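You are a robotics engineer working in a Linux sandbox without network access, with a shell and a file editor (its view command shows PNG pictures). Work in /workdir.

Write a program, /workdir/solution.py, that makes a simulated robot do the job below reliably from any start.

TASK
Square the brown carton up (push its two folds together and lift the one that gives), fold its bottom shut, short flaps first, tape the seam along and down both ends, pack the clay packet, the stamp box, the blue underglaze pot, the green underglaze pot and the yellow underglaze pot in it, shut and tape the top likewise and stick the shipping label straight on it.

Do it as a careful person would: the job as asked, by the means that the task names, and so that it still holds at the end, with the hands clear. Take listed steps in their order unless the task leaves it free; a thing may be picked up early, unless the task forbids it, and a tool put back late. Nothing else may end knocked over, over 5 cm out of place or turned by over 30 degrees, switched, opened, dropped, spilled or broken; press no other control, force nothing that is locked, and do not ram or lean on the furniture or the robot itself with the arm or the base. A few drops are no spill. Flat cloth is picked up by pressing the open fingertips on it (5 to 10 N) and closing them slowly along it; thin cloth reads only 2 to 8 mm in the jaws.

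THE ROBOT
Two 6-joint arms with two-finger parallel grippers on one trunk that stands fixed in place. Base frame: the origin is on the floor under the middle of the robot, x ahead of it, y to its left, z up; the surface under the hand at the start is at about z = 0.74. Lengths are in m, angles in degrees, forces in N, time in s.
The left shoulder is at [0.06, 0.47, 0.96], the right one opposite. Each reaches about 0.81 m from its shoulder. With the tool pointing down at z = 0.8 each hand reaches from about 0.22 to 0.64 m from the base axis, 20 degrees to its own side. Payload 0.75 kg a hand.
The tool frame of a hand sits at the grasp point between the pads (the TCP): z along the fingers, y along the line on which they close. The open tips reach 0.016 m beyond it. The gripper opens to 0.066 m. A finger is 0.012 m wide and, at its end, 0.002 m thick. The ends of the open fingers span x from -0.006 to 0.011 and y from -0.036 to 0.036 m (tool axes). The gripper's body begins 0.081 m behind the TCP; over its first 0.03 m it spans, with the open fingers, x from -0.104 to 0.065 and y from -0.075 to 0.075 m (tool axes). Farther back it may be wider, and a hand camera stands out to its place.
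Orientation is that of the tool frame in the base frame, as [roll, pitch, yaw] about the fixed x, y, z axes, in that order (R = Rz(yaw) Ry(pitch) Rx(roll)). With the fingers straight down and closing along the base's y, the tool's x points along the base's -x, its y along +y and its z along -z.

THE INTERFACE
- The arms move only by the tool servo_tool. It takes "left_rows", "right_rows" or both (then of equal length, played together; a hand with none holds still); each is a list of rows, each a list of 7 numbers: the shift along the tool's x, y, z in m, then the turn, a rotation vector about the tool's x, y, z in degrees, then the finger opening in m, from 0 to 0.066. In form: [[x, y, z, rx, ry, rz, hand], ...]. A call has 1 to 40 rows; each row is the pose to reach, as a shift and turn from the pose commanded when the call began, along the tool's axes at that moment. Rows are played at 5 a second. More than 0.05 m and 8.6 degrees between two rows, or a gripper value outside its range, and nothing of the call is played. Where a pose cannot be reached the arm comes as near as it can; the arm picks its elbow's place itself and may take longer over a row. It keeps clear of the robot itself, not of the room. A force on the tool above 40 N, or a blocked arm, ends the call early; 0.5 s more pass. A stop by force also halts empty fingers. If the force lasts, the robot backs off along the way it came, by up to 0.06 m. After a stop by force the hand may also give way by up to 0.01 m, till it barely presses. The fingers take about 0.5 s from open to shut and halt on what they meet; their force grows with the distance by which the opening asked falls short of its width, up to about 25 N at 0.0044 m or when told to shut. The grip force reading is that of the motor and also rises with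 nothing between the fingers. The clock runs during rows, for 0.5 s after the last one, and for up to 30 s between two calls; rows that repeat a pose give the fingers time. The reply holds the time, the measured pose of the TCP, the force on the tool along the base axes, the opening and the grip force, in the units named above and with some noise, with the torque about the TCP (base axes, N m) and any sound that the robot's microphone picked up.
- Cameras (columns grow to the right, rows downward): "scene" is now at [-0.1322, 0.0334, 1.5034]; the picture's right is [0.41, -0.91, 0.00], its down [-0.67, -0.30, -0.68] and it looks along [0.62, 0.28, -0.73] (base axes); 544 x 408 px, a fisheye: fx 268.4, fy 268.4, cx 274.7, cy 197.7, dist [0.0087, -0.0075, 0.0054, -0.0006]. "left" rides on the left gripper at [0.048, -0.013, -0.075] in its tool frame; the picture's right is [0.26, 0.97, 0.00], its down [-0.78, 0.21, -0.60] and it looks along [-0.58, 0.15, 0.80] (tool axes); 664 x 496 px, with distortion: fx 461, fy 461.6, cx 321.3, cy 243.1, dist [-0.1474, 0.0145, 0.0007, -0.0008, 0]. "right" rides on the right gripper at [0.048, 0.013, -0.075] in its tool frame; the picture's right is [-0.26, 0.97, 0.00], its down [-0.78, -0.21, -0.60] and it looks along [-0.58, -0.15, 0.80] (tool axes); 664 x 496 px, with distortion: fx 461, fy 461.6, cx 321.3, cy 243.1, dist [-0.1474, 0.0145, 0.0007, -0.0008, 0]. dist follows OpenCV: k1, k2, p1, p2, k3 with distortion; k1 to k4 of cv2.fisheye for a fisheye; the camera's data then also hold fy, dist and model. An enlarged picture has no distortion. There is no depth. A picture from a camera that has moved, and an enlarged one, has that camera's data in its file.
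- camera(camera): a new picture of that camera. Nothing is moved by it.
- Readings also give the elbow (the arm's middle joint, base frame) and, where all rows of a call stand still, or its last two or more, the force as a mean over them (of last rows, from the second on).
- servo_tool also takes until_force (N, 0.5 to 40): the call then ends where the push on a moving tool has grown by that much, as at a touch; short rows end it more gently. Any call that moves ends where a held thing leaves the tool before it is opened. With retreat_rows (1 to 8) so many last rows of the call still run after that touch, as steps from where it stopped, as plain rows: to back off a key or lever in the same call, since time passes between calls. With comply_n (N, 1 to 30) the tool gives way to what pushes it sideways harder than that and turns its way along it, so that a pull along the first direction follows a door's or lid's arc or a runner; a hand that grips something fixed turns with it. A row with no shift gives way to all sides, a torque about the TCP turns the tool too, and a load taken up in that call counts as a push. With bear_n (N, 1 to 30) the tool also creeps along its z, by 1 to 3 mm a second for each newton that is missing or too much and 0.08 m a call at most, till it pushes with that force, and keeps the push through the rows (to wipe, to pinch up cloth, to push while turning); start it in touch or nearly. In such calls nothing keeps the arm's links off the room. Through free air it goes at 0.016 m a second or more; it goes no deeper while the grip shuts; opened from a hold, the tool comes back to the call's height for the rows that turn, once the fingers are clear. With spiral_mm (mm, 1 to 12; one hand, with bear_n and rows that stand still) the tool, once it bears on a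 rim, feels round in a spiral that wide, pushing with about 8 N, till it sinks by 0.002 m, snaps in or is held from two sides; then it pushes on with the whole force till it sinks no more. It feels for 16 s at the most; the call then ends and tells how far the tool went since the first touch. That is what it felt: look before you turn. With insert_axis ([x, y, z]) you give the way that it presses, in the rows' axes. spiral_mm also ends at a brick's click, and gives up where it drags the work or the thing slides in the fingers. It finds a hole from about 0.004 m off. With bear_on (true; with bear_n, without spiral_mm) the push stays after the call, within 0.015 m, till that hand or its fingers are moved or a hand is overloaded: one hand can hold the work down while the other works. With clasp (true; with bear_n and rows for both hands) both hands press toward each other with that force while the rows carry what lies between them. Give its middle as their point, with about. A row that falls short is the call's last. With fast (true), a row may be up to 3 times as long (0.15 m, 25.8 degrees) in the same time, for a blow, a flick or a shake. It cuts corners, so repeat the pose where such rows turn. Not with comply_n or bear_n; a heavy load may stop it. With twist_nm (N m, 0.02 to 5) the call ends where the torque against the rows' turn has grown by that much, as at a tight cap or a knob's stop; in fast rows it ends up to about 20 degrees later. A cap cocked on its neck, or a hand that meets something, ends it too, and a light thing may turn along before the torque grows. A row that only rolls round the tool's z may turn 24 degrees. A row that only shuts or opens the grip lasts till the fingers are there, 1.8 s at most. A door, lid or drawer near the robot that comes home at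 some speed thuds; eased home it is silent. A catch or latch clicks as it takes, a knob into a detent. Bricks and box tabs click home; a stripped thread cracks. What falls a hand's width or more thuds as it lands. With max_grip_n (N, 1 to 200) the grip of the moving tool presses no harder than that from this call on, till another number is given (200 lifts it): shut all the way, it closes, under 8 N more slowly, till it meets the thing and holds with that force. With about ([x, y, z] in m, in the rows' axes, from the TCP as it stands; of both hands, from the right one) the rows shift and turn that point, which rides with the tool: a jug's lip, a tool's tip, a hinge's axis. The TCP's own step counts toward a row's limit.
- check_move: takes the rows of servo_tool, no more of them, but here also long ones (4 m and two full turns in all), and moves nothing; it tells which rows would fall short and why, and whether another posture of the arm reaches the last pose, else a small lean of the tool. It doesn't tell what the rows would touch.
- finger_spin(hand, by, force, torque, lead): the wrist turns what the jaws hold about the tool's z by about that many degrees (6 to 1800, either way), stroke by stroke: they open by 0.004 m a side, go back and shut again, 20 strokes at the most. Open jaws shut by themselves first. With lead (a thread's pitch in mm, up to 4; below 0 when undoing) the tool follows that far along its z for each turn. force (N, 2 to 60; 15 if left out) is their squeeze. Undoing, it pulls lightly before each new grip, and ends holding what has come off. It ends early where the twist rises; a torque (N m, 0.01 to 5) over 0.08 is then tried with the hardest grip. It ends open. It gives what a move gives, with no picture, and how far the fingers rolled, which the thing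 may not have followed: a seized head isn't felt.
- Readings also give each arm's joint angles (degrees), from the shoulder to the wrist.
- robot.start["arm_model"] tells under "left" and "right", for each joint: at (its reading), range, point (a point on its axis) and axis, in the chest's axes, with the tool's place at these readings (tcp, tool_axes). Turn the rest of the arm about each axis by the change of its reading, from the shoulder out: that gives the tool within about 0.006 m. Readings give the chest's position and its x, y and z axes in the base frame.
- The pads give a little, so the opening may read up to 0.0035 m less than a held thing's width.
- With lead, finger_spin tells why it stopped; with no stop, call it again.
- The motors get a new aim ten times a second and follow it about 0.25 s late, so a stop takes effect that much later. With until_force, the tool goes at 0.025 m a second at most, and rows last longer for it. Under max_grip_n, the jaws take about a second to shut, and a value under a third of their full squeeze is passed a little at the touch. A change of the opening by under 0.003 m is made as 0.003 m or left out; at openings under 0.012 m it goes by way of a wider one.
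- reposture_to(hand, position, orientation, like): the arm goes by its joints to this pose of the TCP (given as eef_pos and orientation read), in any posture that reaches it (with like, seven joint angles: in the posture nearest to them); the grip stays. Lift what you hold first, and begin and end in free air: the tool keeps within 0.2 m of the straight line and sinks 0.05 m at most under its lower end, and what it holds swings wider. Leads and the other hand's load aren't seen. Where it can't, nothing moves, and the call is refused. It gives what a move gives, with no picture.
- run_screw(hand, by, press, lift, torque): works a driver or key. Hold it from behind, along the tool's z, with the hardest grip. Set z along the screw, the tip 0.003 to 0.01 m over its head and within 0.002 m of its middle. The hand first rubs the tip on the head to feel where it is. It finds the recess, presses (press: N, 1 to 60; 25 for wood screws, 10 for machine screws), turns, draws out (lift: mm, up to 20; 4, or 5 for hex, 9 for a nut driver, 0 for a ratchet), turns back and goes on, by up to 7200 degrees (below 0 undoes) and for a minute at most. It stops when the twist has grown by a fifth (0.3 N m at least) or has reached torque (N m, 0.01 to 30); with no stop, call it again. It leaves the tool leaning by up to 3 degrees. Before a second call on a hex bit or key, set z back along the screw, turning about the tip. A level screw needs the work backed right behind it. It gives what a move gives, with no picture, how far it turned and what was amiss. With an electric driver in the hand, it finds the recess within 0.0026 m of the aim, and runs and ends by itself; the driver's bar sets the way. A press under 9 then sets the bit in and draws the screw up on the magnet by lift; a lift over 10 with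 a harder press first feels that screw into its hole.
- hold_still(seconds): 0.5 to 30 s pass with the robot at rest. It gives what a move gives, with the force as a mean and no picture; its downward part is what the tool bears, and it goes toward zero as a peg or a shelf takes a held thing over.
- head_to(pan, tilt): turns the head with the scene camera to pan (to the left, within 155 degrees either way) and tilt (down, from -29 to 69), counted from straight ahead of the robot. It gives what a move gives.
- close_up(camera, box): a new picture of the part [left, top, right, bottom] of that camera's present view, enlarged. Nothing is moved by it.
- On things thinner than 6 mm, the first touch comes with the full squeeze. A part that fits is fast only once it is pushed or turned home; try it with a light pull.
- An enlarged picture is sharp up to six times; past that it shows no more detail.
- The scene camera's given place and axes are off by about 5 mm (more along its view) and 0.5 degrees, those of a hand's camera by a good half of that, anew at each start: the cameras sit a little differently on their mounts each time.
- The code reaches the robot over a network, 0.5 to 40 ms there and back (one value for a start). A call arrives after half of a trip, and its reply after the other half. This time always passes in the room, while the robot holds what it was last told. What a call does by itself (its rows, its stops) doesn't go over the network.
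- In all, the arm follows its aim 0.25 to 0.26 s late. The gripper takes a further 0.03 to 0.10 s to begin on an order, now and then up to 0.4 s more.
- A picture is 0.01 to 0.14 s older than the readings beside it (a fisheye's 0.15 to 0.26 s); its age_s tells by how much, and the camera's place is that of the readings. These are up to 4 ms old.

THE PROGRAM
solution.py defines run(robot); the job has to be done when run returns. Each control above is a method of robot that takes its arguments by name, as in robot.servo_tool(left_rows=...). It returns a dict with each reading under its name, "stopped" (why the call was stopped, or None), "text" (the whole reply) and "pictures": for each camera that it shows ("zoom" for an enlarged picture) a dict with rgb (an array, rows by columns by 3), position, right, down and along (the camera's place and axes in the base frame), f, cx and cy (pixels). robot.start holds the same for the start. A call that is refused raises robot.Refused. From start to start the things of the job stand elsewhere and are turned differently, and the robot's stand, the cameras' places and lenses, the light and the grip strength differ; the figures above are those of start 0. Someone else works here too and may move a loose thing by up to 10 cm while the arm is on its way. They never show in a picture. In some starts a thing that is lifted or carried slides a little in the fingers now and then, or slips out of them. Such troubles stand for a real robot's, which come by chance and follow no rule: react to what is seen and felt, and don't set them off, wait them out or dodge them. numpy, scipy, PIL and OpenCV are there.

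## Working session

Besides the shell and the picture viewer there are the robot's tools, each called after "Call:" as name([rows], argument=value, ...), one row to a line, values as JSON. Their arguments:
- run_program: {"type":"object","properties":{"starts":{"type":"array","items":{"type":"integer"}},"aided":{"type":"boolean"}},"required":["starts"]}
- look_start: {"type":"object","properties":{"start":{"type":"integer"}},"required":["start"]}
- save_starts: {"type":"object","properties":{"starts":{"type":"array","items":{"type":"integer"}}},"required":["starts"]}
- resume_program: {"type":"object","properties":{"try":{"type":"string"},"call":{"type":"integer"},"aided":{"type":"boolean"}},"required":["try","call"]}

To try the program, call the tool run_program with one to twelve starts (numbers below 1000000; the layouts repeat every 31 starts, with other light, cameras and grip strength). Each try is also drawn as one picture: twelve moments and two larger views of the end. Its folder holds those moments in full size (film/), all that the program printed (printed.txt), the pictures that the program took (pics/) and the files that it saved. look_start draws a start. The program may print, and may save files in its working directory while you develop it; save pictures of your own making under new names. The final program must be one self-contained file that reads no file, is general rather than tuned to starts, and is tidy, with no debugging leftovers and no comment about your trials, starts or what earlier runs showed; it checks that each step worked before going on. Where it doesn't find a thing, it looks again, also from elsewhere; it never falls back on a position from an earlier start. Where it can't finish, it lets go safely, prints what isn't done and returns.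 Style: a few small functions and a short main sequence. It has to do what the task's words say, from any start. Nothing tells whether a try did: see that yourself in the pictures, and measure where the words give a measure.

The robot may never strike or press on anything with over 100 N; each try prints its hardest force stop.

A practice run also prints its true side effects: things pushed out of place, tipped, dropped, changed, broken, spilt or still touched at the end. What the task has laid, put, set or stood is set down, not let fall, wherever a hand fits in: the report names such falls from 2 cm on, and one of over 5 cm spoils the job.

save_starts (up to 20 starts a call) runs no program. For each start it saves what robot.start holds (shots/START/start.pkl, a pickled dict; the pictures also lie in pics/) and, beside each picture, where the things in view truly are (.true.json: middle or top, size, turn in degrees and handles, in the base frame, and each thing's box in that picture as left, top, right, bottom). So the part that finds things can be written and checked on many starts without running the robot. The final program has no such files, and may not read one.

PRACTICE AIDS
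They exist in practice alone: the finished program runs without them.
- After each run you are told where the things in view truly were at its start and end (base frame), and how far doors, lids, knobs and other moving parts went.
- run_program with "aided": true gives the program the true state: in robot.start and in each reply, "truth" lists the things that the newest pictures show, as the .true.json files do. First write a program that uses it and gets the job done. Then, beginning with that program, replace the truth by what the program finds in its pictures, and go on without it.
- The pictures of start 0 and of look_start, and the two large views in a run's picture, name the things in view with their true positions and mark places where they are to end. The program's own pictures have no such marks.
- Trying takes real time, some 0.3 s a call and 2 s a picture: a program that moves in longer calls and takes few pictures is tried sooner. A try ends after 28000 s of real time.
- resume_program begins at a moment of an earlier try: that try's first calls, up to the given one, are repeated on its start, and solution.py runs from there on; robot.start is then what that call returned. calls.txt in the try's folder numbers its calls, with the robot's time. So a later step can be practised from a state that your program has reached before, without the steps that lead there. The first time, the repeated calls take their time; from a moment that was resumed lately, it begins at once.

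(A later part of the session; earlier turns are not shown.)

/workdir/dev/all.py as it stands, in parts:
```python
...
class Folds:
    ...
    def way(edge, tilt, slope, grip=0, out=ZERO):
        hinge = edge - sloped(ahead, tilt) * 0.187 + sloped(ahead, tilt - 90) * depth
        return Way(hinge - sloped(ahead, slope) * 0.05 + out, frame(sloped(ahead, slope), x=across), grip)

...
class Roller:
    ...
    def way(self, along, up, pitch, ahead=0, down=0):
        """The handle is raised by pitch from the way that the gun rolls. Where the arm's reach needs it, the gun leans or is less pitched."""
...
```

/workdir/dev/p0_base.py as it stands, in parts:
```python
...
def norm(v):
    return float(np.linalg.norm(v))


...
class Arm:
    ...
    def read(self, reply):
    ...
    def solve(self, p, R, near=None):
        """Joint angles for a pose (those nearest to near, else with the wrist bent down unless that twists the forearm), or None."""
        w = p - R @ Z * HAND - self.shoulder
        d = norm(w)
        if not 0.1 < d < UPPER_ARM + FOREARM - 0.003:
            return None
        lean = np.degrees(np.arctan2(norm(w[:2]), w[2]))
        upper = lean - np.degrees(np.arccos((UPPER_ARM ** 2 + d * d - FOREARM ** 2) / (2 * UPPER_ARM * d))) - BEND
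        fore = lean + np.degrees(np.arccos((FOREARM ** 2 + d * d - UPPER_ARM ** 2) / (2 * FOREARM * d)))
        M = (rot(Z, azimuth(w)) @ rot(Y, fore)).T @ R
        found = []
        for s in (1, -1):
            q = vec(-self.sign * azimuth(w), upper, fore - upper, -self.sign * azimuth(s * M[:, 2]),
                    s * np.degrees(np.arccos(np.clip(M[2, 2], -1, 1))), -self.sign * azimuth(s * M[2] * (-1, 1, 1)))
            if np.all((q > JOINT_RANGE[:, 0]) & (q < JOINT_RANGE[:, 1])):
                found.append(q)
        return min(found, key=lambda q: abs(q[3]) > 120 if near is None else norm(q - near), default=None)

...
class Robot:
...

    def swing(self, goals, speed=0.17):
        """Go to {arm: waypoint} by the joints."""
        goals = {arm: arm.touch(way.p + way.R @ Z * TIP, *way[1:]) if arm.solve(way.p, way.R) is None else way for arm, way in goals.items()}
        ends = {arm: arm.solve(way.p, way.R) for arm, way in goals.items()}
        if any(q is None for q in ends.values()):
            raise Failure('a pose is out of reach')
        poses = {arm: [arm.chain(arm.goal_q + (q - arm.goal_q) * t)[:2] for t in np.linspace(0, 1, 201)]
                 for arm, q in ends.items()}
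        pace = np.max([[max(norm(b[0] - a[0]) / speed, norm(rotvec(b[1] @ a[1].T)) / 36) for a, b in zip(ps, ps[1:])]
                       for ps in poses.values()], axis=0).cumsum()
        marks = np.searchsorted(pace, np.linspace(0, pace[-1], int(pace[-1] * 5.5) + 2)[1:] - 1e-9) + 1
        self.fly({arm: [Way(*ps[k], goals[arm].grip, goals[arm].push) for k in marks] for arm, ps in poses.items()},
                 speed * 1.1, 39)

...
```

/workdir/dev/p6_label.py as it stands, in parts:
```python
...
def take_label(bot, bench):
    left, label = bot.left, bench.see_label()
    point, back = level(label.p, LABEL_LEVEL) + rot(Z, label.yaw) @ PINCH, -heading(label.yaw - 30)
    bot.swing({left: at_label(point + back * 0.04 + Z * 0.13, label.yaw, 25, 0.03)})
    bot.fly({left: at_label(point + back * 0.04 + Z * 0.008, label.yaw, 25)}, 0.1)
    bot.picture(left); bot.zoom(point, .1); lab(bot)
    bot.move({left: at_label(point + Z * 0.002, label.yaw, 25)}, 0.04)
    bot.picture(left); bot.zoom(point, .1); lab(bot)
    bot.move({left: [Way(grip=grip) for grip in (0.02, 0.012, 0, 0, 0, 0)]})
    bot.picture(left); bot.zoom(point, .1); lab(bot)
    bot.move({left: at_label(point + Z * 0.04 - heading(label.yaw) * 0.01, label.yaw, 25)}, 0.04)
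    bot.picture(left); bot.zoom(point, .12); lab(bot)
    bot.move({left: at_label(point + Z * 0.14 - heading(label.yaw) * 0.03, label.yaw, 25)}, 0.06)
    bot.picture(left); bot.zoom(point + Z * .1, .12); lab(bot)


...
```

```bash
cd /workdir; cat dev/p1_sight.py
```

```text
# ---------------------------------------------------------------- fitting shapes to pictures

# Points on a thing's edges, the edges' directions, the two faces that meet there, and points on its faces.
Shape = namedtuple('Shape', 'points tangents faces body')
# Where a thing stands, how it is turned, and how well its shape fits there (0 to 1).
Place = namedtuple('Place', 'p yaw score', defaults=(1,))


def line(a, b, count, face=Z, other=None):
    points = a + (b - a) * (np.arange(count)[:, None] + 0.5) / count
    return Shape(points, np.tile(unit(b - a), (count, 1)), np.tile([face, face if other is None else other], (count, 1, 1)), np.zeros((0, 3)))


def joined(*shapes):
    return Shape(*map(np.concatenate, zip(*shapes)))


def outline(corners, count):
    """A level polygon, seen from above."""
    shape = joined(*(line(a, b, count) for a, b in zip(corners, np.roll(corners, -1, axis=0))))
    middle = np.mean(corners, axis=0)
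    return shape._replace(body=np.concatenate([middle + (shape.points[::2] - middle) * k for k in (0.5, 0.85)]))


def oblong(length, width, z, centre=ZERO):
    return np.array([centre + (length * i / 2, width * j / 2, z) for i, j in ((1, 1), (-1, 1), (-1, -1), (1, -1))])


def disc(radius, centre):
    return outline(np.array([centre + heading(a) * radius for a in range(0, 360, 12)]), 1)


def walls(length, width, height, count):
    """The feet and the upright edges of a box on the table."""
    feet, out = oblong(length, width, TABLE), (Y, -X, -Y, X)
    shape = joined(*(line(feet[i], feet[(i + 1) % 4], count, out[i]) for i in range(4)),
                   *(line(feet[i], feet[i] + Z * height, count, out[i], out[i - 1]) for i in range(4)))
    return shape._replace(body=shape.points[:4 * count] * (0.8, 0.8, 1) + Z * height * 0.4)


def cuboid(length, width, height, count=6):
    return joined(outline(oblong(length, width, TABLE + height), count), walls(length, width, height, count // 2))


def hue_mask(picture, hues, saturations, values=(0.15, 2)):
    h, s, v = cv2.split(cv2.cvtColor(smooth(picture), cv2.COLOR_RGB2HSV))
    return (abs(wrap(h - np.mean(hues))) <= np.ptp(hues) / 2) & (s >= saturations[0]) & (s <= saturations[1]) & (v > values[0]) & (v < values[1])


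def smooth(picture):
    return cv2.GaussianBlur(picture['rgb'].astype(np.float32) / 255, (0, 0), 0.8)


def coloured(picture, colour):
    """The mask of one of the COLOURS. The green of the pot is told from the table's by how much purer it is."""
    mask = hue_mask(picture, *COLOURS[colour])
    if colour == 'green':
        purity = np.log(smooth(picture)[..., 1] + 0.05) - np.log(smooth(picture)[..., 0] + 0.05)
        table = coloured(picture, 'table')
        mask &= purity > 0.13 + (np.median(purity[table]) if table.mean() > 0.18 else 0.1)
    return mask


COLOURS = {'table': ((58, 175), (0.07, 0.45)), 'card': ((26, 44), (0.33, 0.75)), 'taped card': ((15, 46), (0.3, 1), (0.03, 2)),
           'orange': ((16, 38), (0.55, 1), (0.3, 2)),
           'red': ((-12, 13), (0.5, 1)), 'yellow': ((45, 66), (0.33, 1), (0.35, 2)), 'green': ((105, 170), (0.22, 1)),
           'blue': ((205, 250), (0.3, 1), (0.25, 2)), 'white': ((0, 360), (0, 0.09), (0.58, 2))}


def sampled(picture, image, points):
    """The image's values at these points of space; zero outside it."""
    pixels = project(picture, points).astype(np.float32).reshape(-1, points.shape[-2], 2)
    parts = [cv2.remap(image, part, None, cv2.INTER_LINEAR) for part in np.array_split(pixels, len(pixels) // 30000 + 1)]
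    return np.concatenate(parts).reshape(points.shape[:-1] + image.shape[2:])


def placed(vectors, yaws):
    c, s = (f(yaws).reshape((-1,) + (1,) * (vectors.ndim - 1)) for f in (cos, sin))
    x, y, z = np.moveaxis(vectors, -1, 0)
    return np.stack([c * x - s * y, s * x + c * y, z + 0 * c], axis=-1)


def contrast(picture, image, points, tangents, gap):
    """How much the two sides of each edge differ (0 to 1); what is hidden or out of view counts as undecided."""
    across = np.cross(tangents, points - picture['position'])
    across *= gap / np.linalg.norm(across, axis=-1, keepdims=True)
    a, b = (sampled(picture, image, points + side) for side in (across, -across))
    step = np.linalg.norm(a - b, axis=-1)
    return np.where(np.minimum(a[..., 0], b[..., 0]) <= 0, 0.35, step / (step + 12))


def features(picture, colour, hide_robot=True):
    """Lightness (below zero on the robot), two axes of colour and the mask of the colour looked for."""
    mask = cv2.GaussianBlur(coloured(picture, colour).astype(np.float32), (0, 0), 0.8)
    lab = cv2.cvtColor(smooth(picture), cv2.COLOR_RGB2Lab)
    robot = ((lab[..., 0] < 36) & (np.linalg.norm(lab[..., 1:], axis=-1) < 4.5) & hide_robot & (colour != 'white')).astype(np.uint8)
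    robot = cv2.morphologyEx(robot, cv2.MORPH_OPEN, np.ones((4, 4)))
    if picture['position'][2] > 1.4:
        cv2.fillPoly(robot, [project(picture, outline(PLATE * (0.5, 1, 1) + X * PLATE[0, 0] / 2, 12).points).astype(np.int32)], 1)
    lab[cv2.dilate(robot, np.ones((5, 5))) > 0, 0] = -1000
    return np.dstack([lab * np.float32([0.6, 1, 1]), mask * 15])


def rate(picture, image, shape, poses, gap):
    shift = (poses * (1, 1, 0))[:, None]
    points, tangents, faces, body = (placed(part, poses[:, 2]) for part in shape)
    seen = np.einsum('knfi,kni->knf', faces, picture['position'] - points - shift).max(axis=-1) > 0
    edges = np.sum(contrast(picture, image, points + shift, tangents, gap) * seen, axis=1) / seen.sum(axis=1)
    return 0.75 * edges + 0.25 * sampled(picture, image, body + shift)[..., 3].mean(axis=1) / 15


def fit(picture, shape, colour, guesses, span, turn):
    """The Place at which the shape fits best, within span and turn of one of the guesses."""
    image, radius = features(picture, colour), np.linalg.norm(shape.points[:, :2], axis=1).max()
    gap = np.clip(radius / 12, 0.003, 0.008)
    step = vec(gap, gap, np.degrees(gap / radius) * (turn > 0)) * 1.3

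    def around(poses, counts):
        grid = np.stack(np.meshgrid(*(np.arange(-n, n + 1) for n in counts)), axis=-1).reshape(-1, 3)
        return (poses[:, None] + grid * step).reshape(-1, 3)

    poses = around(np.array([(*g.p[:2], g.yaw) for g in guesses]), np.round(vec(span, span, turn) / np.maximum(step, 1e-9)))
    pixel = norm(guesses[0].p - picture['position']) / picture['f']
    for keep in (30, 12, 5, 2, 1):
        scores = np.concatenate([rate(picture, image, shape, part, max(gap, 1.2 * pixel)) for part in np.array_split(poses, len(poses) // 1500 + 1)])
        best = poses[np.argsort(-scores)[:keep]]
        step, gap = step / 2, max(gap / 2, 0.001)
        poses = np.unique(around(best, (1, 1, int(turn > 0))).round(6), axis=0)
    return Place(level(best[0], TABLE), best[0, 2], scores.max())


def blobs(picture, colour, z, least, most=1):
    """Places on the level z of the patches of that colour and size (m2), the largest first."""
    _, _, stats, middles = cv2.connectedComponentsWithStats(coloured(picture, colour).astype(np.uint8))
    points = on_level(picture, middles, z)
    areas = stats[:, cv2.CC_STAT_AREA] * np.sum((points - picture['position']) ** 2, axis=1) / picture['f'] ** 2
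    return [Place(points[i], 0) for i in np.argsort(-areas) if i and least < areas[i] < most]


# ---------------------------------------------------------------- the head's camera

# The robot's own base plate, on which the camera's place and colour cast are checked.
PLATE = oblong(0.4184, 1.2008, 0.8364, vec(-0.03, 0, 0))


def calibration(picture):
    """The shift, the turn and the colour gains that make the plate in the picture look as it is."""
    points, tangents, _, _ = joined(*(line(PLATE[i], PLATE[(i + 1) % 4], n) for i, n in enumerate((25, 40, 25, 60))))
    image = cv2.cvtColor(smooth(picture), cv2.COLOR_RGB2Lab)
    out, offsets, arms = np.cross(tangents, Z), np.linspace(-0.025, 0.025, 101), points - picture['position']
    profiles = np.mean([sampled(picture, image, (points + tangents * along)[:, None] + out[:, None] * offsets[:, None])
                        for along in np.linspace(-0.012, 0.012, 9)], axis=0)
    profiles = cv2.GaussianBlur(profiles, (9, 1), 2)
    steps = np.linalg.norm(profiles[:, 4:] - profiles[:, :-4], axis=-1)
    peaks = (steps[:, 1:-1] > 1.3) & (steps[:, 1:-1] >= steps[:, 2:]) & (steps[:, 1:-1] >= steps[:, :-2])
    misses = offsets[3:-3][peaks.argmax(axis=1)]
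    normals = np.cross(tangents, arms)
    normals /= np.sum(normals * out, axis=1, keepdims=True)
    rows = np.hstack([normals * 0.005, np.cross(arms, normals) * np.radians(0.5)])
    good = (profiles[..., 0].min(axis=1) > 0) & peaks.any(axis=1)
    error = least_squares(lambda e: np.r_[(rows @ e + misses)[good] / 0.001, e * 0.7], np.zeros(6), loss='cauchy').x
    grey = np.median(sampled(picture, smooth(picture), outline(oblong(0.14, 0.5, 0.833, X * 0.1), 12).body[None])[0], axis=0)
    return error[:3] * 0.005, turned(error[3:] * 0.5), np.float32(grey.mean() / grey)


def corrected(picture, shift=ZERO, turn=np.eye(3), gains=1):
    glare = np.clip((picture['rgb'].astype(np.float32) - 215) / 40, 0, 1)
    rgb = np.minimum(picture['rgb'] * (gains + (np.maximum(gains, 1) - gains) * glare), 255)
    return dict(picture, rgb=rgb, position=picture['position'] + shift,
                **{axis: turn @ picture[axis] for axis in ('right', 'down', 'along')})


# ---------------------------------------------------------------- finding the things

LENGTH, WIDTH, HEIGHT, FLAP, BOARD = 0.22, 0.15, 0.104, 0.075, 0.0035
BOTTOM_UP, TOP_UP = TABLE + 0.187, TABLE + 0.111

# The lying carton: the middle of its lowest wall, the way from its left fold to its right one, and how far it is open.
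Tube = namedtuple('Tube', 'p yaw angle')
# The upright carton: the middle of its upper rim, and the ways of its long walls (to the left) and of its short walls (ahead).
# The flaps' angles count inward from upright: the far one, the right one, the near one and the left one.
Box = namedtuple('Box', 'top t s flaps', defaults=(None,))


def box_at(top, degrees, skew=0):
    return Box(top, heading(degrees), heading(degrees - 90 + skew))


FLAT = outline(oblong(0.376, 0.259, TABLE + 0.009), 14)
LABEL_LEVEL = TABLE + 0.075
LABEL = outline(oblong(0.114, 0.076, LABEL_LEVEL), 10)
# The gun's axes: x from where its handle is gripped to its nose, z up as it lies on its side.
HANDLE, HUB, ROLLER = vec(-0.047, 0, 0), vec(0.077, 0.026, 0), vec(0.183, -0.033, 0)
GUN = joined(disc(0.054, Z * 0.793)._replace(body=np.zeros((0, 3))), disc(0.0375, Z * 0.796), outline(oblong(0.13, 0.021, 0.784, HANDLE - HUB), 10))
HELD_GUN = joined(*(disc(radius, centre + Z * z)._replace(body=np.zeros((0, 3))) for radius, centre, z in ((0.054, HUB, 0.024), (0.012, ROLLER, 0.025))),
                  disc(0.0375, HUB + Z * 0.027), line(ROLLER + vec(0.012, 0, -0.024), ROLLER + vec(0.012, 0, 0.024), 12))

# The width is what the jaws take, at the height grasp.
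Kind = namedtuple('Kind', 'width length height grasp weight colour')
GOODS = {'stamp box': Kind(0.05, 0.075, 0.032, 0.031, 0.6, 'orange'), 'clay packet': Kind(0.052, 0.085, 0.038, 0.031, 3, 'white'),
         **{colour + ' pot': Kind(0.042, 0.042, 0.046, 0.038, 0.8, colour) for colour in ('yellow', 'blue', 'green')}}


def from_above(picture, colour, xs, ys):
    """The mask of a colour on a grid of the table's level."""
    return sampled(picture, coloured(picture, colour).astype(np.float32), np.stack(np.broadcast_arrays(xs[:, None], ys, TABLE), axis=-1)) > 0.5


def find_table(picture):
    """The near edge and the left edge of the work table."""
    xs, ys = np.arange(0.2, 0.7, 0.004), np.arange(-0.5, 0.6, 0.004)
    green = from_above(picture, 'table', xs, ys)
    near = xs[np.argmax(green[:, ys < 0.22].mean(axis=1) > 0.2)]
    return near, ys[green[(xs > near) & (xs < near + 0.3)].mean(axis=0) > 0.3].max(initial=0)


def best_fit(picture, shape, colour, guesses, span, turn, least=0.45):
    place = fit(picture, shape, colour, guesses[:5], span, turn) if guesses else None
    return place if place and place.score > least else None


def find_flat(picture, near, left):
    xs, ys = np.arange(near, near + 0.42, 0.005), np.arange(-0.65, left, 0.005)
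    i, j = np.nonzero(from_above(picture, 'card', xs, ys))
    guesses = [Place(vec(np.median(xs[i]), np.median(ys[j]), TABLE), -70)] if len(i) > 1000 else []
    return best_fit(picture, FLAT, 'card', guesses, 0.06, 90)


def find_label(picture):
    guesses = [g for g in blobs(picture, 'white', LABEL_LEVEL, 0.002, 0.012) if 0.4 < g.p[0] < 0.8 and -0.15 < g.p[1] < 0.4]
    return best_fit(picture, LABEL, 'white', guesses, 0.03, 50, 0.55)


def find_gun(picture):
    guesses = [g for g in blobs(picture, 'red', 0.796, 0.0015) if g.p[1] < -0.25]
    place = best_fit(picture, GUN, 'red', guesses, 0.015, 70)
    return place and place._replace(p=level(place.p - rot(Z, place.yaw) @ HUB, TABLE + 0.029))


def fit_good(picture, name, guesses, span, turn):
    kind = GOODS[name]
    if kind.width == kind.length:
        return best_fit(picture, disc(kind.width / 2, Z * (TABLE + kind.height)), kind.colour, guesses, span, 0, 0.55)
    return best_fit(picture, cuboid(kind.width, kind.length, kind.height), kind.colour, guesses, span, turn, 0.4)


def find_good(picture, name, allowed):
    """Where one of the goods stands, among the points that are allowed."""
    orange = GOODS[name].colour == 'orange'
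    guesses = [g for g in blobs(picture, GOODS[name].colour, TABLE + 0.03, 0.0002 if orange else 0.0005, 0.008) if allowed(g.p)]
    return fit_good(picture, name, guesses, 0.04 if orange else 0.02, 90)


def carton_faces(foot, t, s, up, height, flaps):
    """A corner and two sides of each wall and each upper flap, for many cartons at once. A flap's angle counts inward."""
    corners = [foot + t * i * (LENGTH + BOARD) / 2 + s * j * (WIDTH + BOARD) / 2 for i, j in ((1, 1), (-1, 1), (-1, -1), (1, -1), (1, 1))]
    faces = []
    for k, (a, b) in enumerate(zip(corners, corners[1:])):
        rise, angle = up * (height - 0.004 * (k % 2)), flaps[:, k:k + 1]
        inward = np.cross(b - a, up) / norm((b - a)[0])
        faces += [(a, b - a, rise), (a + rise + (up * np.maximum(sin(angle), 0) + inward * np.maximum(-sin(angle), 0) / 2) * BOARD, b - a, FLAP * (up * cos(angle) + inward * sin(angle)))]
    return np.array([np.broadcast_arrays(*face) for face in faces], np.float32).transpose(2, 0, 1, 3)


def standing(z, numbers):
    """The numbers are x, y, the seam's heading, the skew and the four flaps' angles."""
    box = box_at(numbers[:, :2] @ [X, Y] + Z * TABLE, numbers[:, 2:3], numbers[:, 3:4])
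    return carton_faces(*box[:3], Z, z - TABLE, numbers[:, 4:])


def lying(numbers):
    """The numbers are those of a Tube."""
    yaw, angle = numbers[:, 2:3], numbers[:, 3:4]
    s, up = heading(yaw) * cos(angle) + Z * sin(angle), heading(yaw - 90)
    foot = numbers[:, :2] @ [X, Y] + Z * (TABLE + 0.006) + s * WIDTH / 2 - up * 0.131
    return carton_faces(foot, heading(yaw), s, up, BOTTOM_UP - TABLE, 0 * numbers)


def in_view(picture, faces, points):
    sides = np.concatenate([faces[:, :, 1:], np.cross(faces[:, :, 1:2], faces[:, :, 2:])], axis=2)
    eye, seen = ((p - faces[:, :, :1]) @ np.linalg.inv(sides) for p in (np.float32(picture['position']), points[:, None]))
    share = eye[..., 2:] / (eye[..., 2:] - seen[..., 2:] + 1e-9)
    across, along, _ = np.moveaxis(abs(eye + (seen - eye) * share - 0.5), -1, 0)
    return ~np.any((share[..., 0] < 0.992) & (across < 0.51) & (along < 0.51), axis=1)


def edge_fit(picture, image, faces, gap):
    """How much better than chance the edges in view show in the picture. A hinge counts as far as its flap is bent."""
    steps = (np.arange(8) + 0.5) / 8
    marks = np.float32([(1, *pair) for step in steps for pair in ((step, 0), (step, 1), (0, step), (1, step))])
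    points = (marks @ faces).reshape(len(faces), -1, 3)
    tangents = (np.tile(np.float32([Y, Y, Z, Z]), (len(steps), 1)) @ faces).reshape(points.shape)
    weights = np.tile([(1, 0, 0.5, 0.5), (1, 1, 0.5, 0.5)], (len(faces), 4, len(steps)))
    weights[:, 1::2, ::4] = np.linalg.norm(np.cross(faces[:, 1::2, 2], unit(faces[0, 0, 2])), axis=-1)[..., None] / FLAP
    weights = weights.reshape(len(faces), -1) * in_view(picture, faces, points)
    return np.mean((contrast(picture, image, points, tangents, gap) - 0.35) * weights, axis=1) * 2


def outline_fit(picture, image, faces):
    """How much more card than other things the faces cover in the picture, as a share of the carton's size."""
    gain = cv2.resize((image[..., 3] / 7.5 - 1) * (image[..., 0] > 0), None, fx=0.25, fy=0.25, interpolation=cv2.INTER_AREA)
    corners = project(picture, np.array([(1, 0, 0), (1, 1, 0), (1, 1, 1), (1, 0, 1)]) @ faces)
    gains = []
    for quads in np.int32(corners.reshape(len(faces), -1, 4, 2) * 4 - 6):
        cover = np.zeros(gain.shape, np.uint8)
        for quad in quads:
            cv2.fillConvexPoly(cover, quad, 1, shift=4)
        gains.append(gain[cover > 0].sum())
    return np.array(gains) / (0.25 * 0.25 * picture['f'] / norm(faces[0, 0, 0] - picture['position'])) ** 2


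def refined(score, guess, spread):
    """The numbers, about spread from the guess, at which score(many numbers, gap) is highest, as the gap across the edges narrows."""
    random, middle, scatter = np.random.default_rng(0), np.zeros(len(guess)), np.eye(len(guess)) * 4
    for gap in np.geomspace(0.009, 0.0018, 22):
        tries = random.multivariate_normal(middle, scatter, 240)
        best = tries[np.argsort(0.005 * np.log1p(tries ** 2).sum(axis=1) - score(guess + tries * spread, gap))[:24]]
        scatter = 0.5 * scatter + 0.5 * (best - middle).T @ (best - middle) / len(best)
        middle = best.mean(axis=0)
    return guess + middle * spread


def fit_carton(picture, faces_of, guess, spread):
    """The numbers at which faces_of(numbers) is most like the picture, and how well its edges show there."""
    image = features(picture, 'taped card')

    def score(numbers, gap):
        faces = faces_of(numbers)
        return edge_fit(picture, image, faces, gap) + outline_fit(picture, image, faces) * gap * 50

    numbers = refined(score, guess, spread)
    return numbers, edge_fit(picture, image, faces_of(numbers[None]), 0.0018)[0]


def fit_held(picture, shape, colour, origin, axes, pivot, spread):
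    """The origin and the axes of a thing in the hand, which may have slid and turned about pivot, and how well its shape fits."""
    image = features(picture, colour, False)

    def moved(numbers, points):
        return (points - pivot) @ (axes @ turned(numbers[:, 3:])).transpose(0, 2, 1) + origin + (pivot + numbers[:, None, :3]) @ axes.T

    def score(numbers, gap):
        points = moved(numbers, shape.points)
        edges = contrast(picture, image, points, moved(numbers, shape.points + shape.tangents) - points, gap * 0.7)
        return 0.75 * edges.mean(axis=1) + 0.25 * sampled(picture, image, moved(numbers, shape.body))[..., 3].mean(axis=1) / 15

    best = refined(score, np.zeros(6), spread)[None]
    return moved(best, ZERO[None])[0, 0], axes @ turned(best[0, 3:]), score(best, 0.0018)[0]


def find_held_gun(picture, origin, axes, grip):
    *pose, score = fit_held(picture, HELD_GUN, 'red', origin, axes, grip, vec(0.007, 0.005, 0.005, 3, 7, 3))
    log('   gun score', round(score, 2))
    return pose if score > 0.42 else None


def find_tube(picture, guess, spread):
    for scale in (1, 6):
        numbers, score = fit_carton(picture, lying, vec(*guess.p[:2], *guess[1:]), np.maximum(spread, vec(0.005, 0.005, 2, 4) * (scale - 1)))
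        if score > 0.045:
            return Tube(level(numbers, TABLE), *numbers[2:])


def find_box(picture, guess):
    """The carton as it is expected; where that fits badly, with its flaps at other angles or farther off."""
    z, best, highest = guess.top[2], None, 0.04
    for spread in (vec(0.012, 0.012, 5, 5, *[8] * 4), vec(0.012, 0.012, 5, 5, *[30] * 4), vec(0.04, 0.04, 14, 8, *[15] * 4)):
        numbers, score = fit_carton(picture, partial(standing, z), vec(*guess.top[:2], azimuth(guess.t), 0, *guess.flaps), spread)
        log('   score', round(score, 3), ii(numbers[4:]))
        if score > highest:
            best, highest = box_at(level(numbers, z), *numbers[2:4])._replace(flaps=numbers[4:]), score + 0.003
        if highest > 0.075:
            break
    return best


# A thing on the table that hands and carton are to stay clear of; its length lies along yaw.
Block = namedtuple('Block', 'p yaw length width height')


def clearance(points, blocks):
    """The least distance of the points from the blocks; below zero inside."""
    least = 1
    for block in blocks:
        q = abs((np.reshape(points, (-1, 3)) - level(block.p, TABLE)) @ rot(Z, block.yaw)) - (block.length / 2, block.width / 2, block.height)
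        least = min(least, np.min(np.linalg.norm(np.maximum(q, 0), axis=1) + np.minimum(q.max(axis=1), 0)))
    return least


class Bench:
    """What has been seen of the table and the things on it."""

    def __init__(self, bot):
        self.bot, self.goods, self.tube, self.box = bot, {}, None, None
        bot.rest(*bot.arms)
        bot.look()
        self.near, self.left = find_table(bot.scene)
        self.see_label()
        self.see_gun()
        self.see_flat()
        picture = bot.zoom(vec(self.near + 0.2, self.left - 0.22, TABLE), 0.34)
        for name in GOODS:
            self.goods[name] = self.seek(picture, name) or self.see_good(name)

    def see_label(self):
        self.label = self.bot.find('label', find_label, vec(self.near + 0.33, self.left - 0.18, LABEL_LEVEL), 0.22, [self.bot.left])
        return self.label

    def see_gun(self):
        self.gun = self.bot.find('tape gun', find_gun, vec(self.near + 0.23, self.left - 0.84, TABLE), 0.3, [self.bot.right])
        return self.gun

    def see_flat(self):
        self.flat = self.bot.find('carton', lambda picture: find_flat(picture, self.near, self.left),
                                  vec(self.near + 0.19, self.left - 0.5, TABLE), 0.38, self.bot.arms)
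        return self.flat

    def see_tube(self, spread):
        self.bot.rest(*self.bot.arms)
        self.tube = self.bot.find('carton', lambda picture: find_tube(picture, self.tube, spread), self.tube.p + heading(self.tube.yaw) * 0.05, 0.28)
        return self.tube

    def see_box(self, long, short, free=None):
        """Look at the upright carton, whose flaps should stand at these angles; the free arms (else both) make way."""
        self.bot.rest(*(self.bot.arms if free is None else free))
        far, near = np.broadcast_to(long, 2)
        guess = self.box._replace(flaps=(far, short, near, short))
        self.box = self.bot.find('carton', lambda picture: find_box(picture, guess), guess.top - Z * 0.05, 0.24)
        return self.box

    def station(self, z):
        """Where the carton is shut and taped."""
        return box_at(vec(max(0.39, self.near + 0.09), -0.09, z), 138)

    def packing_place(self):
        x = max(0.36, self.near + 0.05)
        return box_at(vec(x, 0.06 + (x - 0.36) / 2, TOP_UP), 90)

    def seek(self, picture, name):
        last = self.goods.get(name)

        def allowed(p):
            on_table = 0.2 < p[0] < self.near + 0.43 and -0.35 < p[1] < self.left
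            return (on_table or (last and norm((p - last.p)[:2]) < 0.14)) and clearance(level(p, TABLE), self.blocks(name)[1:]) > 0.005 and norm(p - level(self.feeder().p, p[2])) > 0.055
        return find_good(picture, name, allowed)

    def see_good(self, name, free=()):
        last = self.goods.get(name)
        point, radius = (last.p, 0.2) if last else (vec(self.near + 0.2, self.left - 0.3, TABLE), 0.4)
        self.goods[name] = self.bot.find(name, lambda picture: self.seek(picture, name), point, radius, free)
        return self.goods[name]

    def feeder(self):
        return Block(self.label.p + heading(self.label.yaw) * 0.014, self.label.yaw, 0.145, 0.12, 0.078)

    def blocks(self, but=None):
        return [self.feeder()] + [Block(place.p, place.yaw, *GOODS[name][:3]) for name, place in self.goods.items() if name != but]
```

```bash
cd /workdir; cat dev/dbg.py dev/f.sh dev/k.sh dev/l.sh dev/b.sh
```

```text
# ---- DEV ONLY
import builtins, json, pickle
np.set_printoptions(precision=4, suppress=True, linewidth=200)
LOG = None
RESUME = None
CHECK = 0
def log(*a):
    global LOG
    if LOG is None: LOG = open('log.txt', 'w')
    builtins.print(*a, file=LOG, flush=True)
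def where():
    import traceback; return '>'.join(f.name for f in traceback.extract_stack() if 'solution' in f.filename and f.name not in('run','main','play','move','call','where','<lambda>','<genexpr>'))
def mm(v): return ','.join(str(int(round(x * 1000))) for x in v)
def ii(v): return ','.join(str(int(round(x))) for x in v)
Arm.__str__ = lambda s: f"{s.side[0].upper()} p{mm(s.p)} e{mm(s.p-s.goal.p)} r{ii(rotvec(s.R@s.goal.R.T))} f{ii(s.force)} w{s.width*1000:.0f} q{ii(s.q)} |"
_Robot = Robot
class Robot(_Robot):
    tag = bench = None
    def snap(s, cam='scene'): return s.call('camera', camera=cam)['pictures'][cam]
    def __init__(s, api):
        s.n = 0; s.last = api.start; s.quiet = False; s.mem = {}; s.heard = []
        if RESUME:
            s.api = api; st = pickle.loads(RESUME); s.n = st['n']; s.mem = st['mem']
            s.left, s.right = Arm.__new__(Arm), Arm.__new__(Arm); s.arms = (s.left, s.right)
            for a, k in zip(s.arms, ('left', 'right')): a.hold(0, ZERO, ZERO); a.__dict__.update(st[k]); a.goal = Way(*a.goal); a.goal_q = a.q
            s.scene = dict(st['scene'], rgb=np.zeros((408, 544, 3), np.uint8)); s.correction = st.get('correction', (ZERO, np.eye(3), np.ones(3, np.float32)))
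            if st.get('bench'):
                s.bench = Bench.__new__(Bench); s.bench.__dict__.update(dict(tube=None, box=None)); s.bench.__dict__.update({k: ({'tube': Tube, 'box': Box}.get(k, Place)(*v) if isinstance(v, tuple) else {n: Place(*p) for n, p in v.items()} if isinstance(v, dict) else v) for k, v in st['bench'].items()}, bot=s)
        else: super().__init__(api)
        s.sf = open('state.pkl', 'wb'); s.tf = open('truth.pkl', 'wb')
    def save(s):
        st = dict(n=s.n, mem=s.mem, scene={k: v for k, v in (s.scene or {}).items() if k != 'rgb'}, correction=s.correction, bench=s.bench and {k: (tuple(v) if isinstance(v, tuple) else {n: tuple(p) for n, p in v.items()} if isinstance(v, dict) else v) for k, v in s.bench.__dict__.items() if k != 'bot'}, **{a.side: dict(a.__dict__, goal=tuple(a.goal)) for a in s.arms})
        pickle.dump(st, s.sf); s.sf.flush()
    def call(s, name, **kw):
        if name == 'servo_tool' and CHECK:
            t = s.api.check_move(**{k: v for k, v in kw.items() if k.endswith('rows')})['text']
            if 'short' in t.replace('no row falls short','') or CHECK>1: log('   ? ', s.n + 1, where(), t[:400].replace('\n',' '))
        s.save(); s.n += 1
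        r = s.last = super().call(name, **kw)
        if name in ('camera', 'close_up'):
            for k, p in r['pictures'].items(): pickle.dump(dict(n=s.n, cam=k, tag=s.tag, truth=r.get('truth'), pic=dict(p, rgb=cv2.imencode('.png', p['rgb'])[1]), correction=s.correction, arms=[(a.p, a.R, a.width, a.q) for a in s.arms]), s.tf); s.tf.flush()
        if name == 'servo_tool':
            extra = [l for l in r['text'].split('\n') if l and not l.startswith(('t:', 'left', 'right', 'chest', 'head', 'stops so far', 'truth'))]
            if extra: log('   !', s.n, where(), *[e[:300] for e in extra])
        return r
    def play(s, steps, options):
        for a in steps[0]:
            q = a.goal_q
            for i, st in enumerate(steps):
                q2 = a.solve(st[a].p, st[a].R, q)
                if q2 is None: log('   ! no IK', s.n + 1, a.side, i, mm(st[a].p), 'd', round(norm(st[a].p - st[a].R @ Z * HAND - a.shoulder), 3), where()); break
                if np.abs(q2 - q).max() > 40: log('   ! jump', s.n + 1, a.side, i, ii(q), ii(q2))
                q = q2
        ok = super().play(steps, options)
        if not s.quiet or ok: log(s.n, *steps[0])
        return ok
    def truth(s):
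        t = s.last.get('truth') or []
        return {x['name']: x for x in t}
    def angles(s):
        T = s.truth()
        log('   T', ' '.join(sorted(''.join(w[0] for w in k.split()[2:4]) + '=' + str(round(t['now'])) for k, t in T.items() if 'now' in t)), *[(mm(t.get('centre', t.get('top'))), t.get('yaw'), t.get('tilt')) for k, t in T.items() if k in ('brown carton', 'brown carton inside')])
    def st(s, box, k=''):
        T = s.truth(); B = lambda p: mm([(np.array(p) - box.top) @ a for a in (box.t, box.s, Z)])
        log(k, *[n[0] + ':' + B(T['brown carton ' + n + ' wall']['centre']) for n in ('left', 'right') if 'brown carton ' + n + ' wall' in T], *[a.side[0].upper() + B(a.tip()) + ' e' + mm(a.p - a.goal.p) for a in s.arms],
            ' '.join(sorted(''.join(w[0] for w in k.split()[2:4]) + '=' + str(round(t['now'])) for k, t in T.items() if 'now' in t and 'back wall' not in k and 'right wall' not in k)))
    def gun(s):
        t = s.truth().get('red tape gun'); log('   G', t and {k: v for k, v in t.items() if k in ('centre', 'yaw', 'tilt', 'handles', 'foot_top_z')})
    def parts(s, word='carton'):
        for k, t in s.truth().items():
            if word in k: log('   P', k, *[t[x] for x in ('centre', 'top', 'size', 'yaw', 'tilt', 'now', 'foot_top_z') if x in t])
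def rep(b,box,k=''):
    R=b.right; g=b.truth().get('red tape gun'); T=b.truth()
    ang=' '.join(sorted(''.join(w[0] for w in n.split()[2:4])+'='+str(round(t['now'])) for n,t in T.items() if 'now' in t and 'back wall' not in n and 'right wall' not in n))
    B=lambda p:mm([(np.array(p)-box.top)@a for a in(box.t,box.s,Z)])
    if not g: return log(k,'no gun',ang)
    h=np.array(g['handles'][0]); d=unit(np.array(g['centre'])-h); G0=R.R@GUN_GRIP.R.T; gz=unit(np.cross(d,G0[:,1])); gx=cos(11)*d-sin(11)*np.cross(gz,d); gy=np.cross(gz,gx)
    e=d@R.R; log(k,'pv',round(54-np.degrees(np.arctan2(e[0],e[2]))),round(np.degrees(np.arcsin(e[1]))+11),'true',B(h+gx*.235+gy*ROLLER[1]),'be',round(np.degrees(np.arctan2(-gx[2],-gx@box.t))),'read',B(R.p+R.R@R.lever),'w',round(R.width*1e4),*[n[0]+':'+B(T['brown carton '+n+' wall']['centre']) for n in('left',) if 'brown carton '+n+' wall' in T],*[x for x in ang.split() if 5<int(x[3:])<87])
def loadpic(f):
    p = json.load(open(f[:-4] + '.json')); p['rgb'] = cv2.imread(f)[..., ::-1].copy()
    for k in ('position', 'right', 'down', 'along'): p[k] = np.array(p[k])
    return p
def run(api):
    b = Robot(api)
    try: main(b)
    except Failure as e:
        import traceback; log('FAILURE', e, [(f.name, f.lineno) for f in traceback.extract_tb(e.__traceback__)][1:])
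    finally: b.save()
def true_goods(b):
    b.snap(); out={}
    for k,t in b.truth().items():
        n=k.replace(' underglaze','')
        if n in GOODS: out[n]=Place(np.array(t['centre']),t['yaw'] if 'pot' not in n else 90)
    return out
def true_box(b,z=None,near=110):
    b.snap(); T=b.truth(); C=lambda n:T.get('brown carton'+n) and np.array(T['brown carton'+n]['centre'])
    f,k,l,r=C(''),C(' back wall'),C(' left wall'),C(' right wall')
    if f is not None and k is not None: c=(f+k)/2; az=azimuth(f-k)+90
    elif l is not None and r is not None: c=(l+r)/2; az=azimuth(l-r)
    else: log('   no walls',[n for n in T if 'carton' in n]); return Box(*b.mem['box'])
    box=box_at(level(c,z or c[2]+.052),near+wrap(az-near,180)); b.mem['box']=tuple(box); log('   box',mm(box.top),round(azimuth(box.t),1),'c',mm(c),*([round(azimuth(l-r)%180,1)] if l is not None and r is not None else [])); return box
def true_roller(b,box):
    b.snap(); R=b.right; g=b.truth().get('red tape gun')
    h=np.array(g['handles'][0]); d=unit(np.array(g['centre'])-h); G0=R.R@GUN_GRIP.R.T; gz=unit(np.cross(d,G0[:,1])); gx=cos(11)*d-sin(11)*np.cross(gz,d); gy=np.cross(gz,gx)
    return (h+gx*.235+gy*ROLLER[1]-box.top)@np.column_stack([box.t,box.s,Z])

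def _tube(b):
    T=b.truth(); t=T.get('brown carton'); a=[(x['now'] if 'back' not in k else 180-x['now']) for k,x in T.items() if k.endswith('wall') and 'now' in x]
    return t and a and Tube(level(t['centre'],TABLE),t['yaw'],a[0])
def _box(T,guess):
    C=lambda n:T.get('brown carton'+n) and np.array(T['brown carton'+n]['centre']); y=(T.get('brown carton') or T.get('brown carton inside') or {}).get('yaw')
    a=[(x['now'] if 'back' not in k else 180-x['now']) for k,x in T.items() if k.endswith('wall') and 'now' in x]
    if y is None or not a: return None
    up=1 if guess.top[2]>.9 else -1; u=heading(y); n=heading(y+90*up); v=heading(y+a[0]*up)
    cs=[c+d for c,d in((C(''),v*.075+n*.00175),(C(' back wall'),-v*.075-n*.00175),(C(' left wall'),u*.1117),(C(' right wall'),-u*.1117)) if c is not None]
    A=lambda v,near:v*np.sign(v@near)
    return Box(level(np.mean(cs,axis=0),guess.top[2]),A(u,guess.t),A(v,guess.s))
def see_tube(s,*a,f=Bench.see_tube):
    b=s.bot; b.tag=('tube',tuple(s.tube))
    try: x=f(s,*a)
    finally: b.tag=None
    t=_tube(b); log(b.n,'tube',mm(x.p),ii(x[1:]),*(['err',mm((x.p-t.p)[:2]),ii([x.yaw-t.yaw,x.angle-t.angle])] if t else [])); return x
def see_box(s,long,short,*a,f=Bench.see_box,**k):
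    b=s.bot; L=np.broadcast_to(long,2); b.tag=('box',tuple(s.box._replace(flaps=(L[0],short,L[1],short))))
    try: x=f(s,long,short,*a,**k)
    finally: b.tag=None
    t=_box(b.truth(),x); log(b.n,'box',mm(x.top),round(azimuth(x.t)),'skew',round(skew(x)),*(['err',mm((x.top-t.top)[:2]),ii([azimuth(x.t)-azimuth(t.t),skew(x)-skew(t)])] if t else []),ii(x.flaps),flapstr(b)); return x
def flapstr(b): return ' '.join(sorted(''.join(w[0] for w in k.split()[2:4])+'='+str(round(t['now'])) for k,t in b.truth().items() if 'now' in t and 'wall' not in k and abs(t['now'])>2))
Bench.see_tube=see_tube; Bench.see_box=see_box
def far_view(b,box):
    R=b.right; w=R.touch(box.top-box.t*.21+Z*.02,frame(sloped(box.t,80),x=-box.t),OPEN,ZERO)
    b.swing({R:R.touch(w.p+Z*.09,w.R,OPEN,ZERO)}); b.fly({R:w}); b.snap('right'); b.rest(*b.arms); b.zoom(box.top-Z*.04,.17)
def lab(b):
    t=b.truth().get('shipping label'); L=b.left
    log('   L',t and (mm(t['centre']),t['yaw'],t.get('tilt'),t.get('foot_top_z'),'tool',mm((np.array(t['centre'])-L.tip())@L.R)),'tip',mm(L.tip()),'e',mm(L.p-L.goal.p),'w',round(L.width*1e4))
#!/bin/bash
# f.sh [LAST] [RUNDIR CALL [FIRST]] : build the full sequence
cd /workdir; dev/b.sh full $2 $3; printf "\nFIRST='%s'; LAST='%s'\n" "$4" "${1/-/}" >> solution.py
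#!/bin/bash
cd /workdir; python3 dev/mock.py $1 2>&1 | sed 's/! wrist right min q5 1[0-9] step [23][0-9] \[[^]]*\]//g; s/  */ /g' | cut -c1-${W:-260} | awk '{ if (NF>2) print; else ok=ok" "$1":"$2 } END {print "ok" ok}'
#!/bin/bash
# l.sh RUN [start ...] : logs from the line matching $F on
r=$1; shift; for d in /workdir/runs/$r*; do s=${d##*start}; if [ $# = 0 ] || [[ " $* " == *" $s "* ]]; then echo "== ${d##*/}"; cat $d/log.txt | sed -n "/${F:-.}/,\$p" | grep -v "${V:-^   seen\|^   grip\|^   down}" | sed 's/ [a-z][bt]=-\?0\b//g; s/(the readings.*//; s/; the commanded pose.*//; s/np.float64//g' | if [ -n "$Q" ]; then cat; else sed 's/ q[-0-9,]*//g'; fi | cut -c1-${W:-200} | head -${N:-200}; tail -5 $d/printed.txt; fi; done
#!/bin/bash
# b.sh NAME [RUN CALL]
cd /workdir; cat dev/p?_*.py dev/dbg.py > dev/all.py; cat dev/all.py dev/$1.py > solution.py
if [ -n "$2" ]; then python3 - "$2" "$3" <<'PY'
import sys,glob,pickle
sys.path.insert(0,'/workdir/dev')
d=sorted(glob.glob(f'/workdir/runs/{sys.argv[1]}*'))[0]
f=open(d+'/state.pkl','rb'); st=[]
while True:
    try: st.append(pickle.load(f))
    except EOFError: break
st=[x for x in st if x['n']==int(sys.argv[2])][-1]
open('/workdir/solution.py','a').write(f'\nRESUME = {pickle.dumps(st)!r}\n'); print(d)
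PY
fi
python3 -m py_compile solution.py
```

```bash
cd /workdir; python3 - <<'E'
import re
f='dev/p0_base.py'; s=open(f).read()
s=s.replace('"""Joint angles for a pose (those nearest to near, else with the wrist bent down unless that twists the forearm), or None."""','"""Joint angles for a pose (those nearest to near, else with the wrist bent down), or None."""')
s=s.replace('key=lambda q: abs(q[3]) > 120 if near is None else norm(q - near)','key=lambda q: q[4] < 0 if near is None else norm(q - near)')
s=s.replace('''    def swing(self, goals, speed=0.17):
        """Go to {arm: waypoint} by the joints."""''','''    def swing(self, goals, speed=0.17, near=None):
        """Go to {arm: waypoint} by the joints."""''')
s=s.replace("ends = {arm: arm.solve(way.p, way.R) for arm, way in goals.items()}","ends = {arm: arm.solve(way.p, way.R, near) for arm, way in goals.items()}")
open(f,'w').write(s)
f='dev/p6_label.py'; s=open(f).read()
s=s.replace("label.yaw, 25, 0.03)})\n    bot.fly","label.yaw, 25, 0.03)}, near=left.q)\n    bot.fly")
open(f,'w').write(s)
E
dev/f.sh - && dev/k.sh 0,7,12,16,19,21; cat dev/mockx.py | head -60
```

```text
12 809s ! wrist left min q5 13 step 32 [('stick_label', 1612)]
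ok 0:781s 7:745s 16:758s 19:760s 21:798s
def slide(bot,flat,goal,spots,f=S.__dict__.setdefault('slide0',S.slide_flat)): f(bot,flat,goal,spots); bot.bench.flat=goal
S.slide_flat=slide
def st(s,*a):
    s.bot.rest(*s.bot.arms); s.k=getattr(s,'k',0)+1; s.tube=s.tube._replace(angle=32 if s.k==1 else 89); return s.tube
S.Bench.see_tube=st; S.Bench.tube=S.Bench.box=None
def sb(s,l,h,free=None): s.bot.rest(*(s.bot.arms if free is None else free)); s.box=s.box._replace(flaps=np.array([l,h]*2)); return s.box
S.Bench.see_box=sb
S.rep=lambda *a:None





S.Roller.see=lambda s,t:None
S.Robot.st=lambda *a:None
S.far_view=lambda *a:None
def sb(s,l,h,free=None):
    s.bot.rest(*(s.bot.arms if free is None else free)); f,n=np.broadcast_to(l,2); s.box=s.box._replace(flaps=np.array([f,h,n,h])); return s.box
S.Bench.see_box=sb
def gg(bot,bench,f=S.__dict__.setdefault('gg0',S.grip_gun)):
    r=S.Arm.read
    def rd(s,x): r(s,x); s.width=.025
    S.Arm.read=rd
    try: return f(bot,bench)
    finally: S.Arm.read=r
S.grip_gun=gg
S.Bench.see_label=lambda s:s.label
S.lab=lambda *a:None
```

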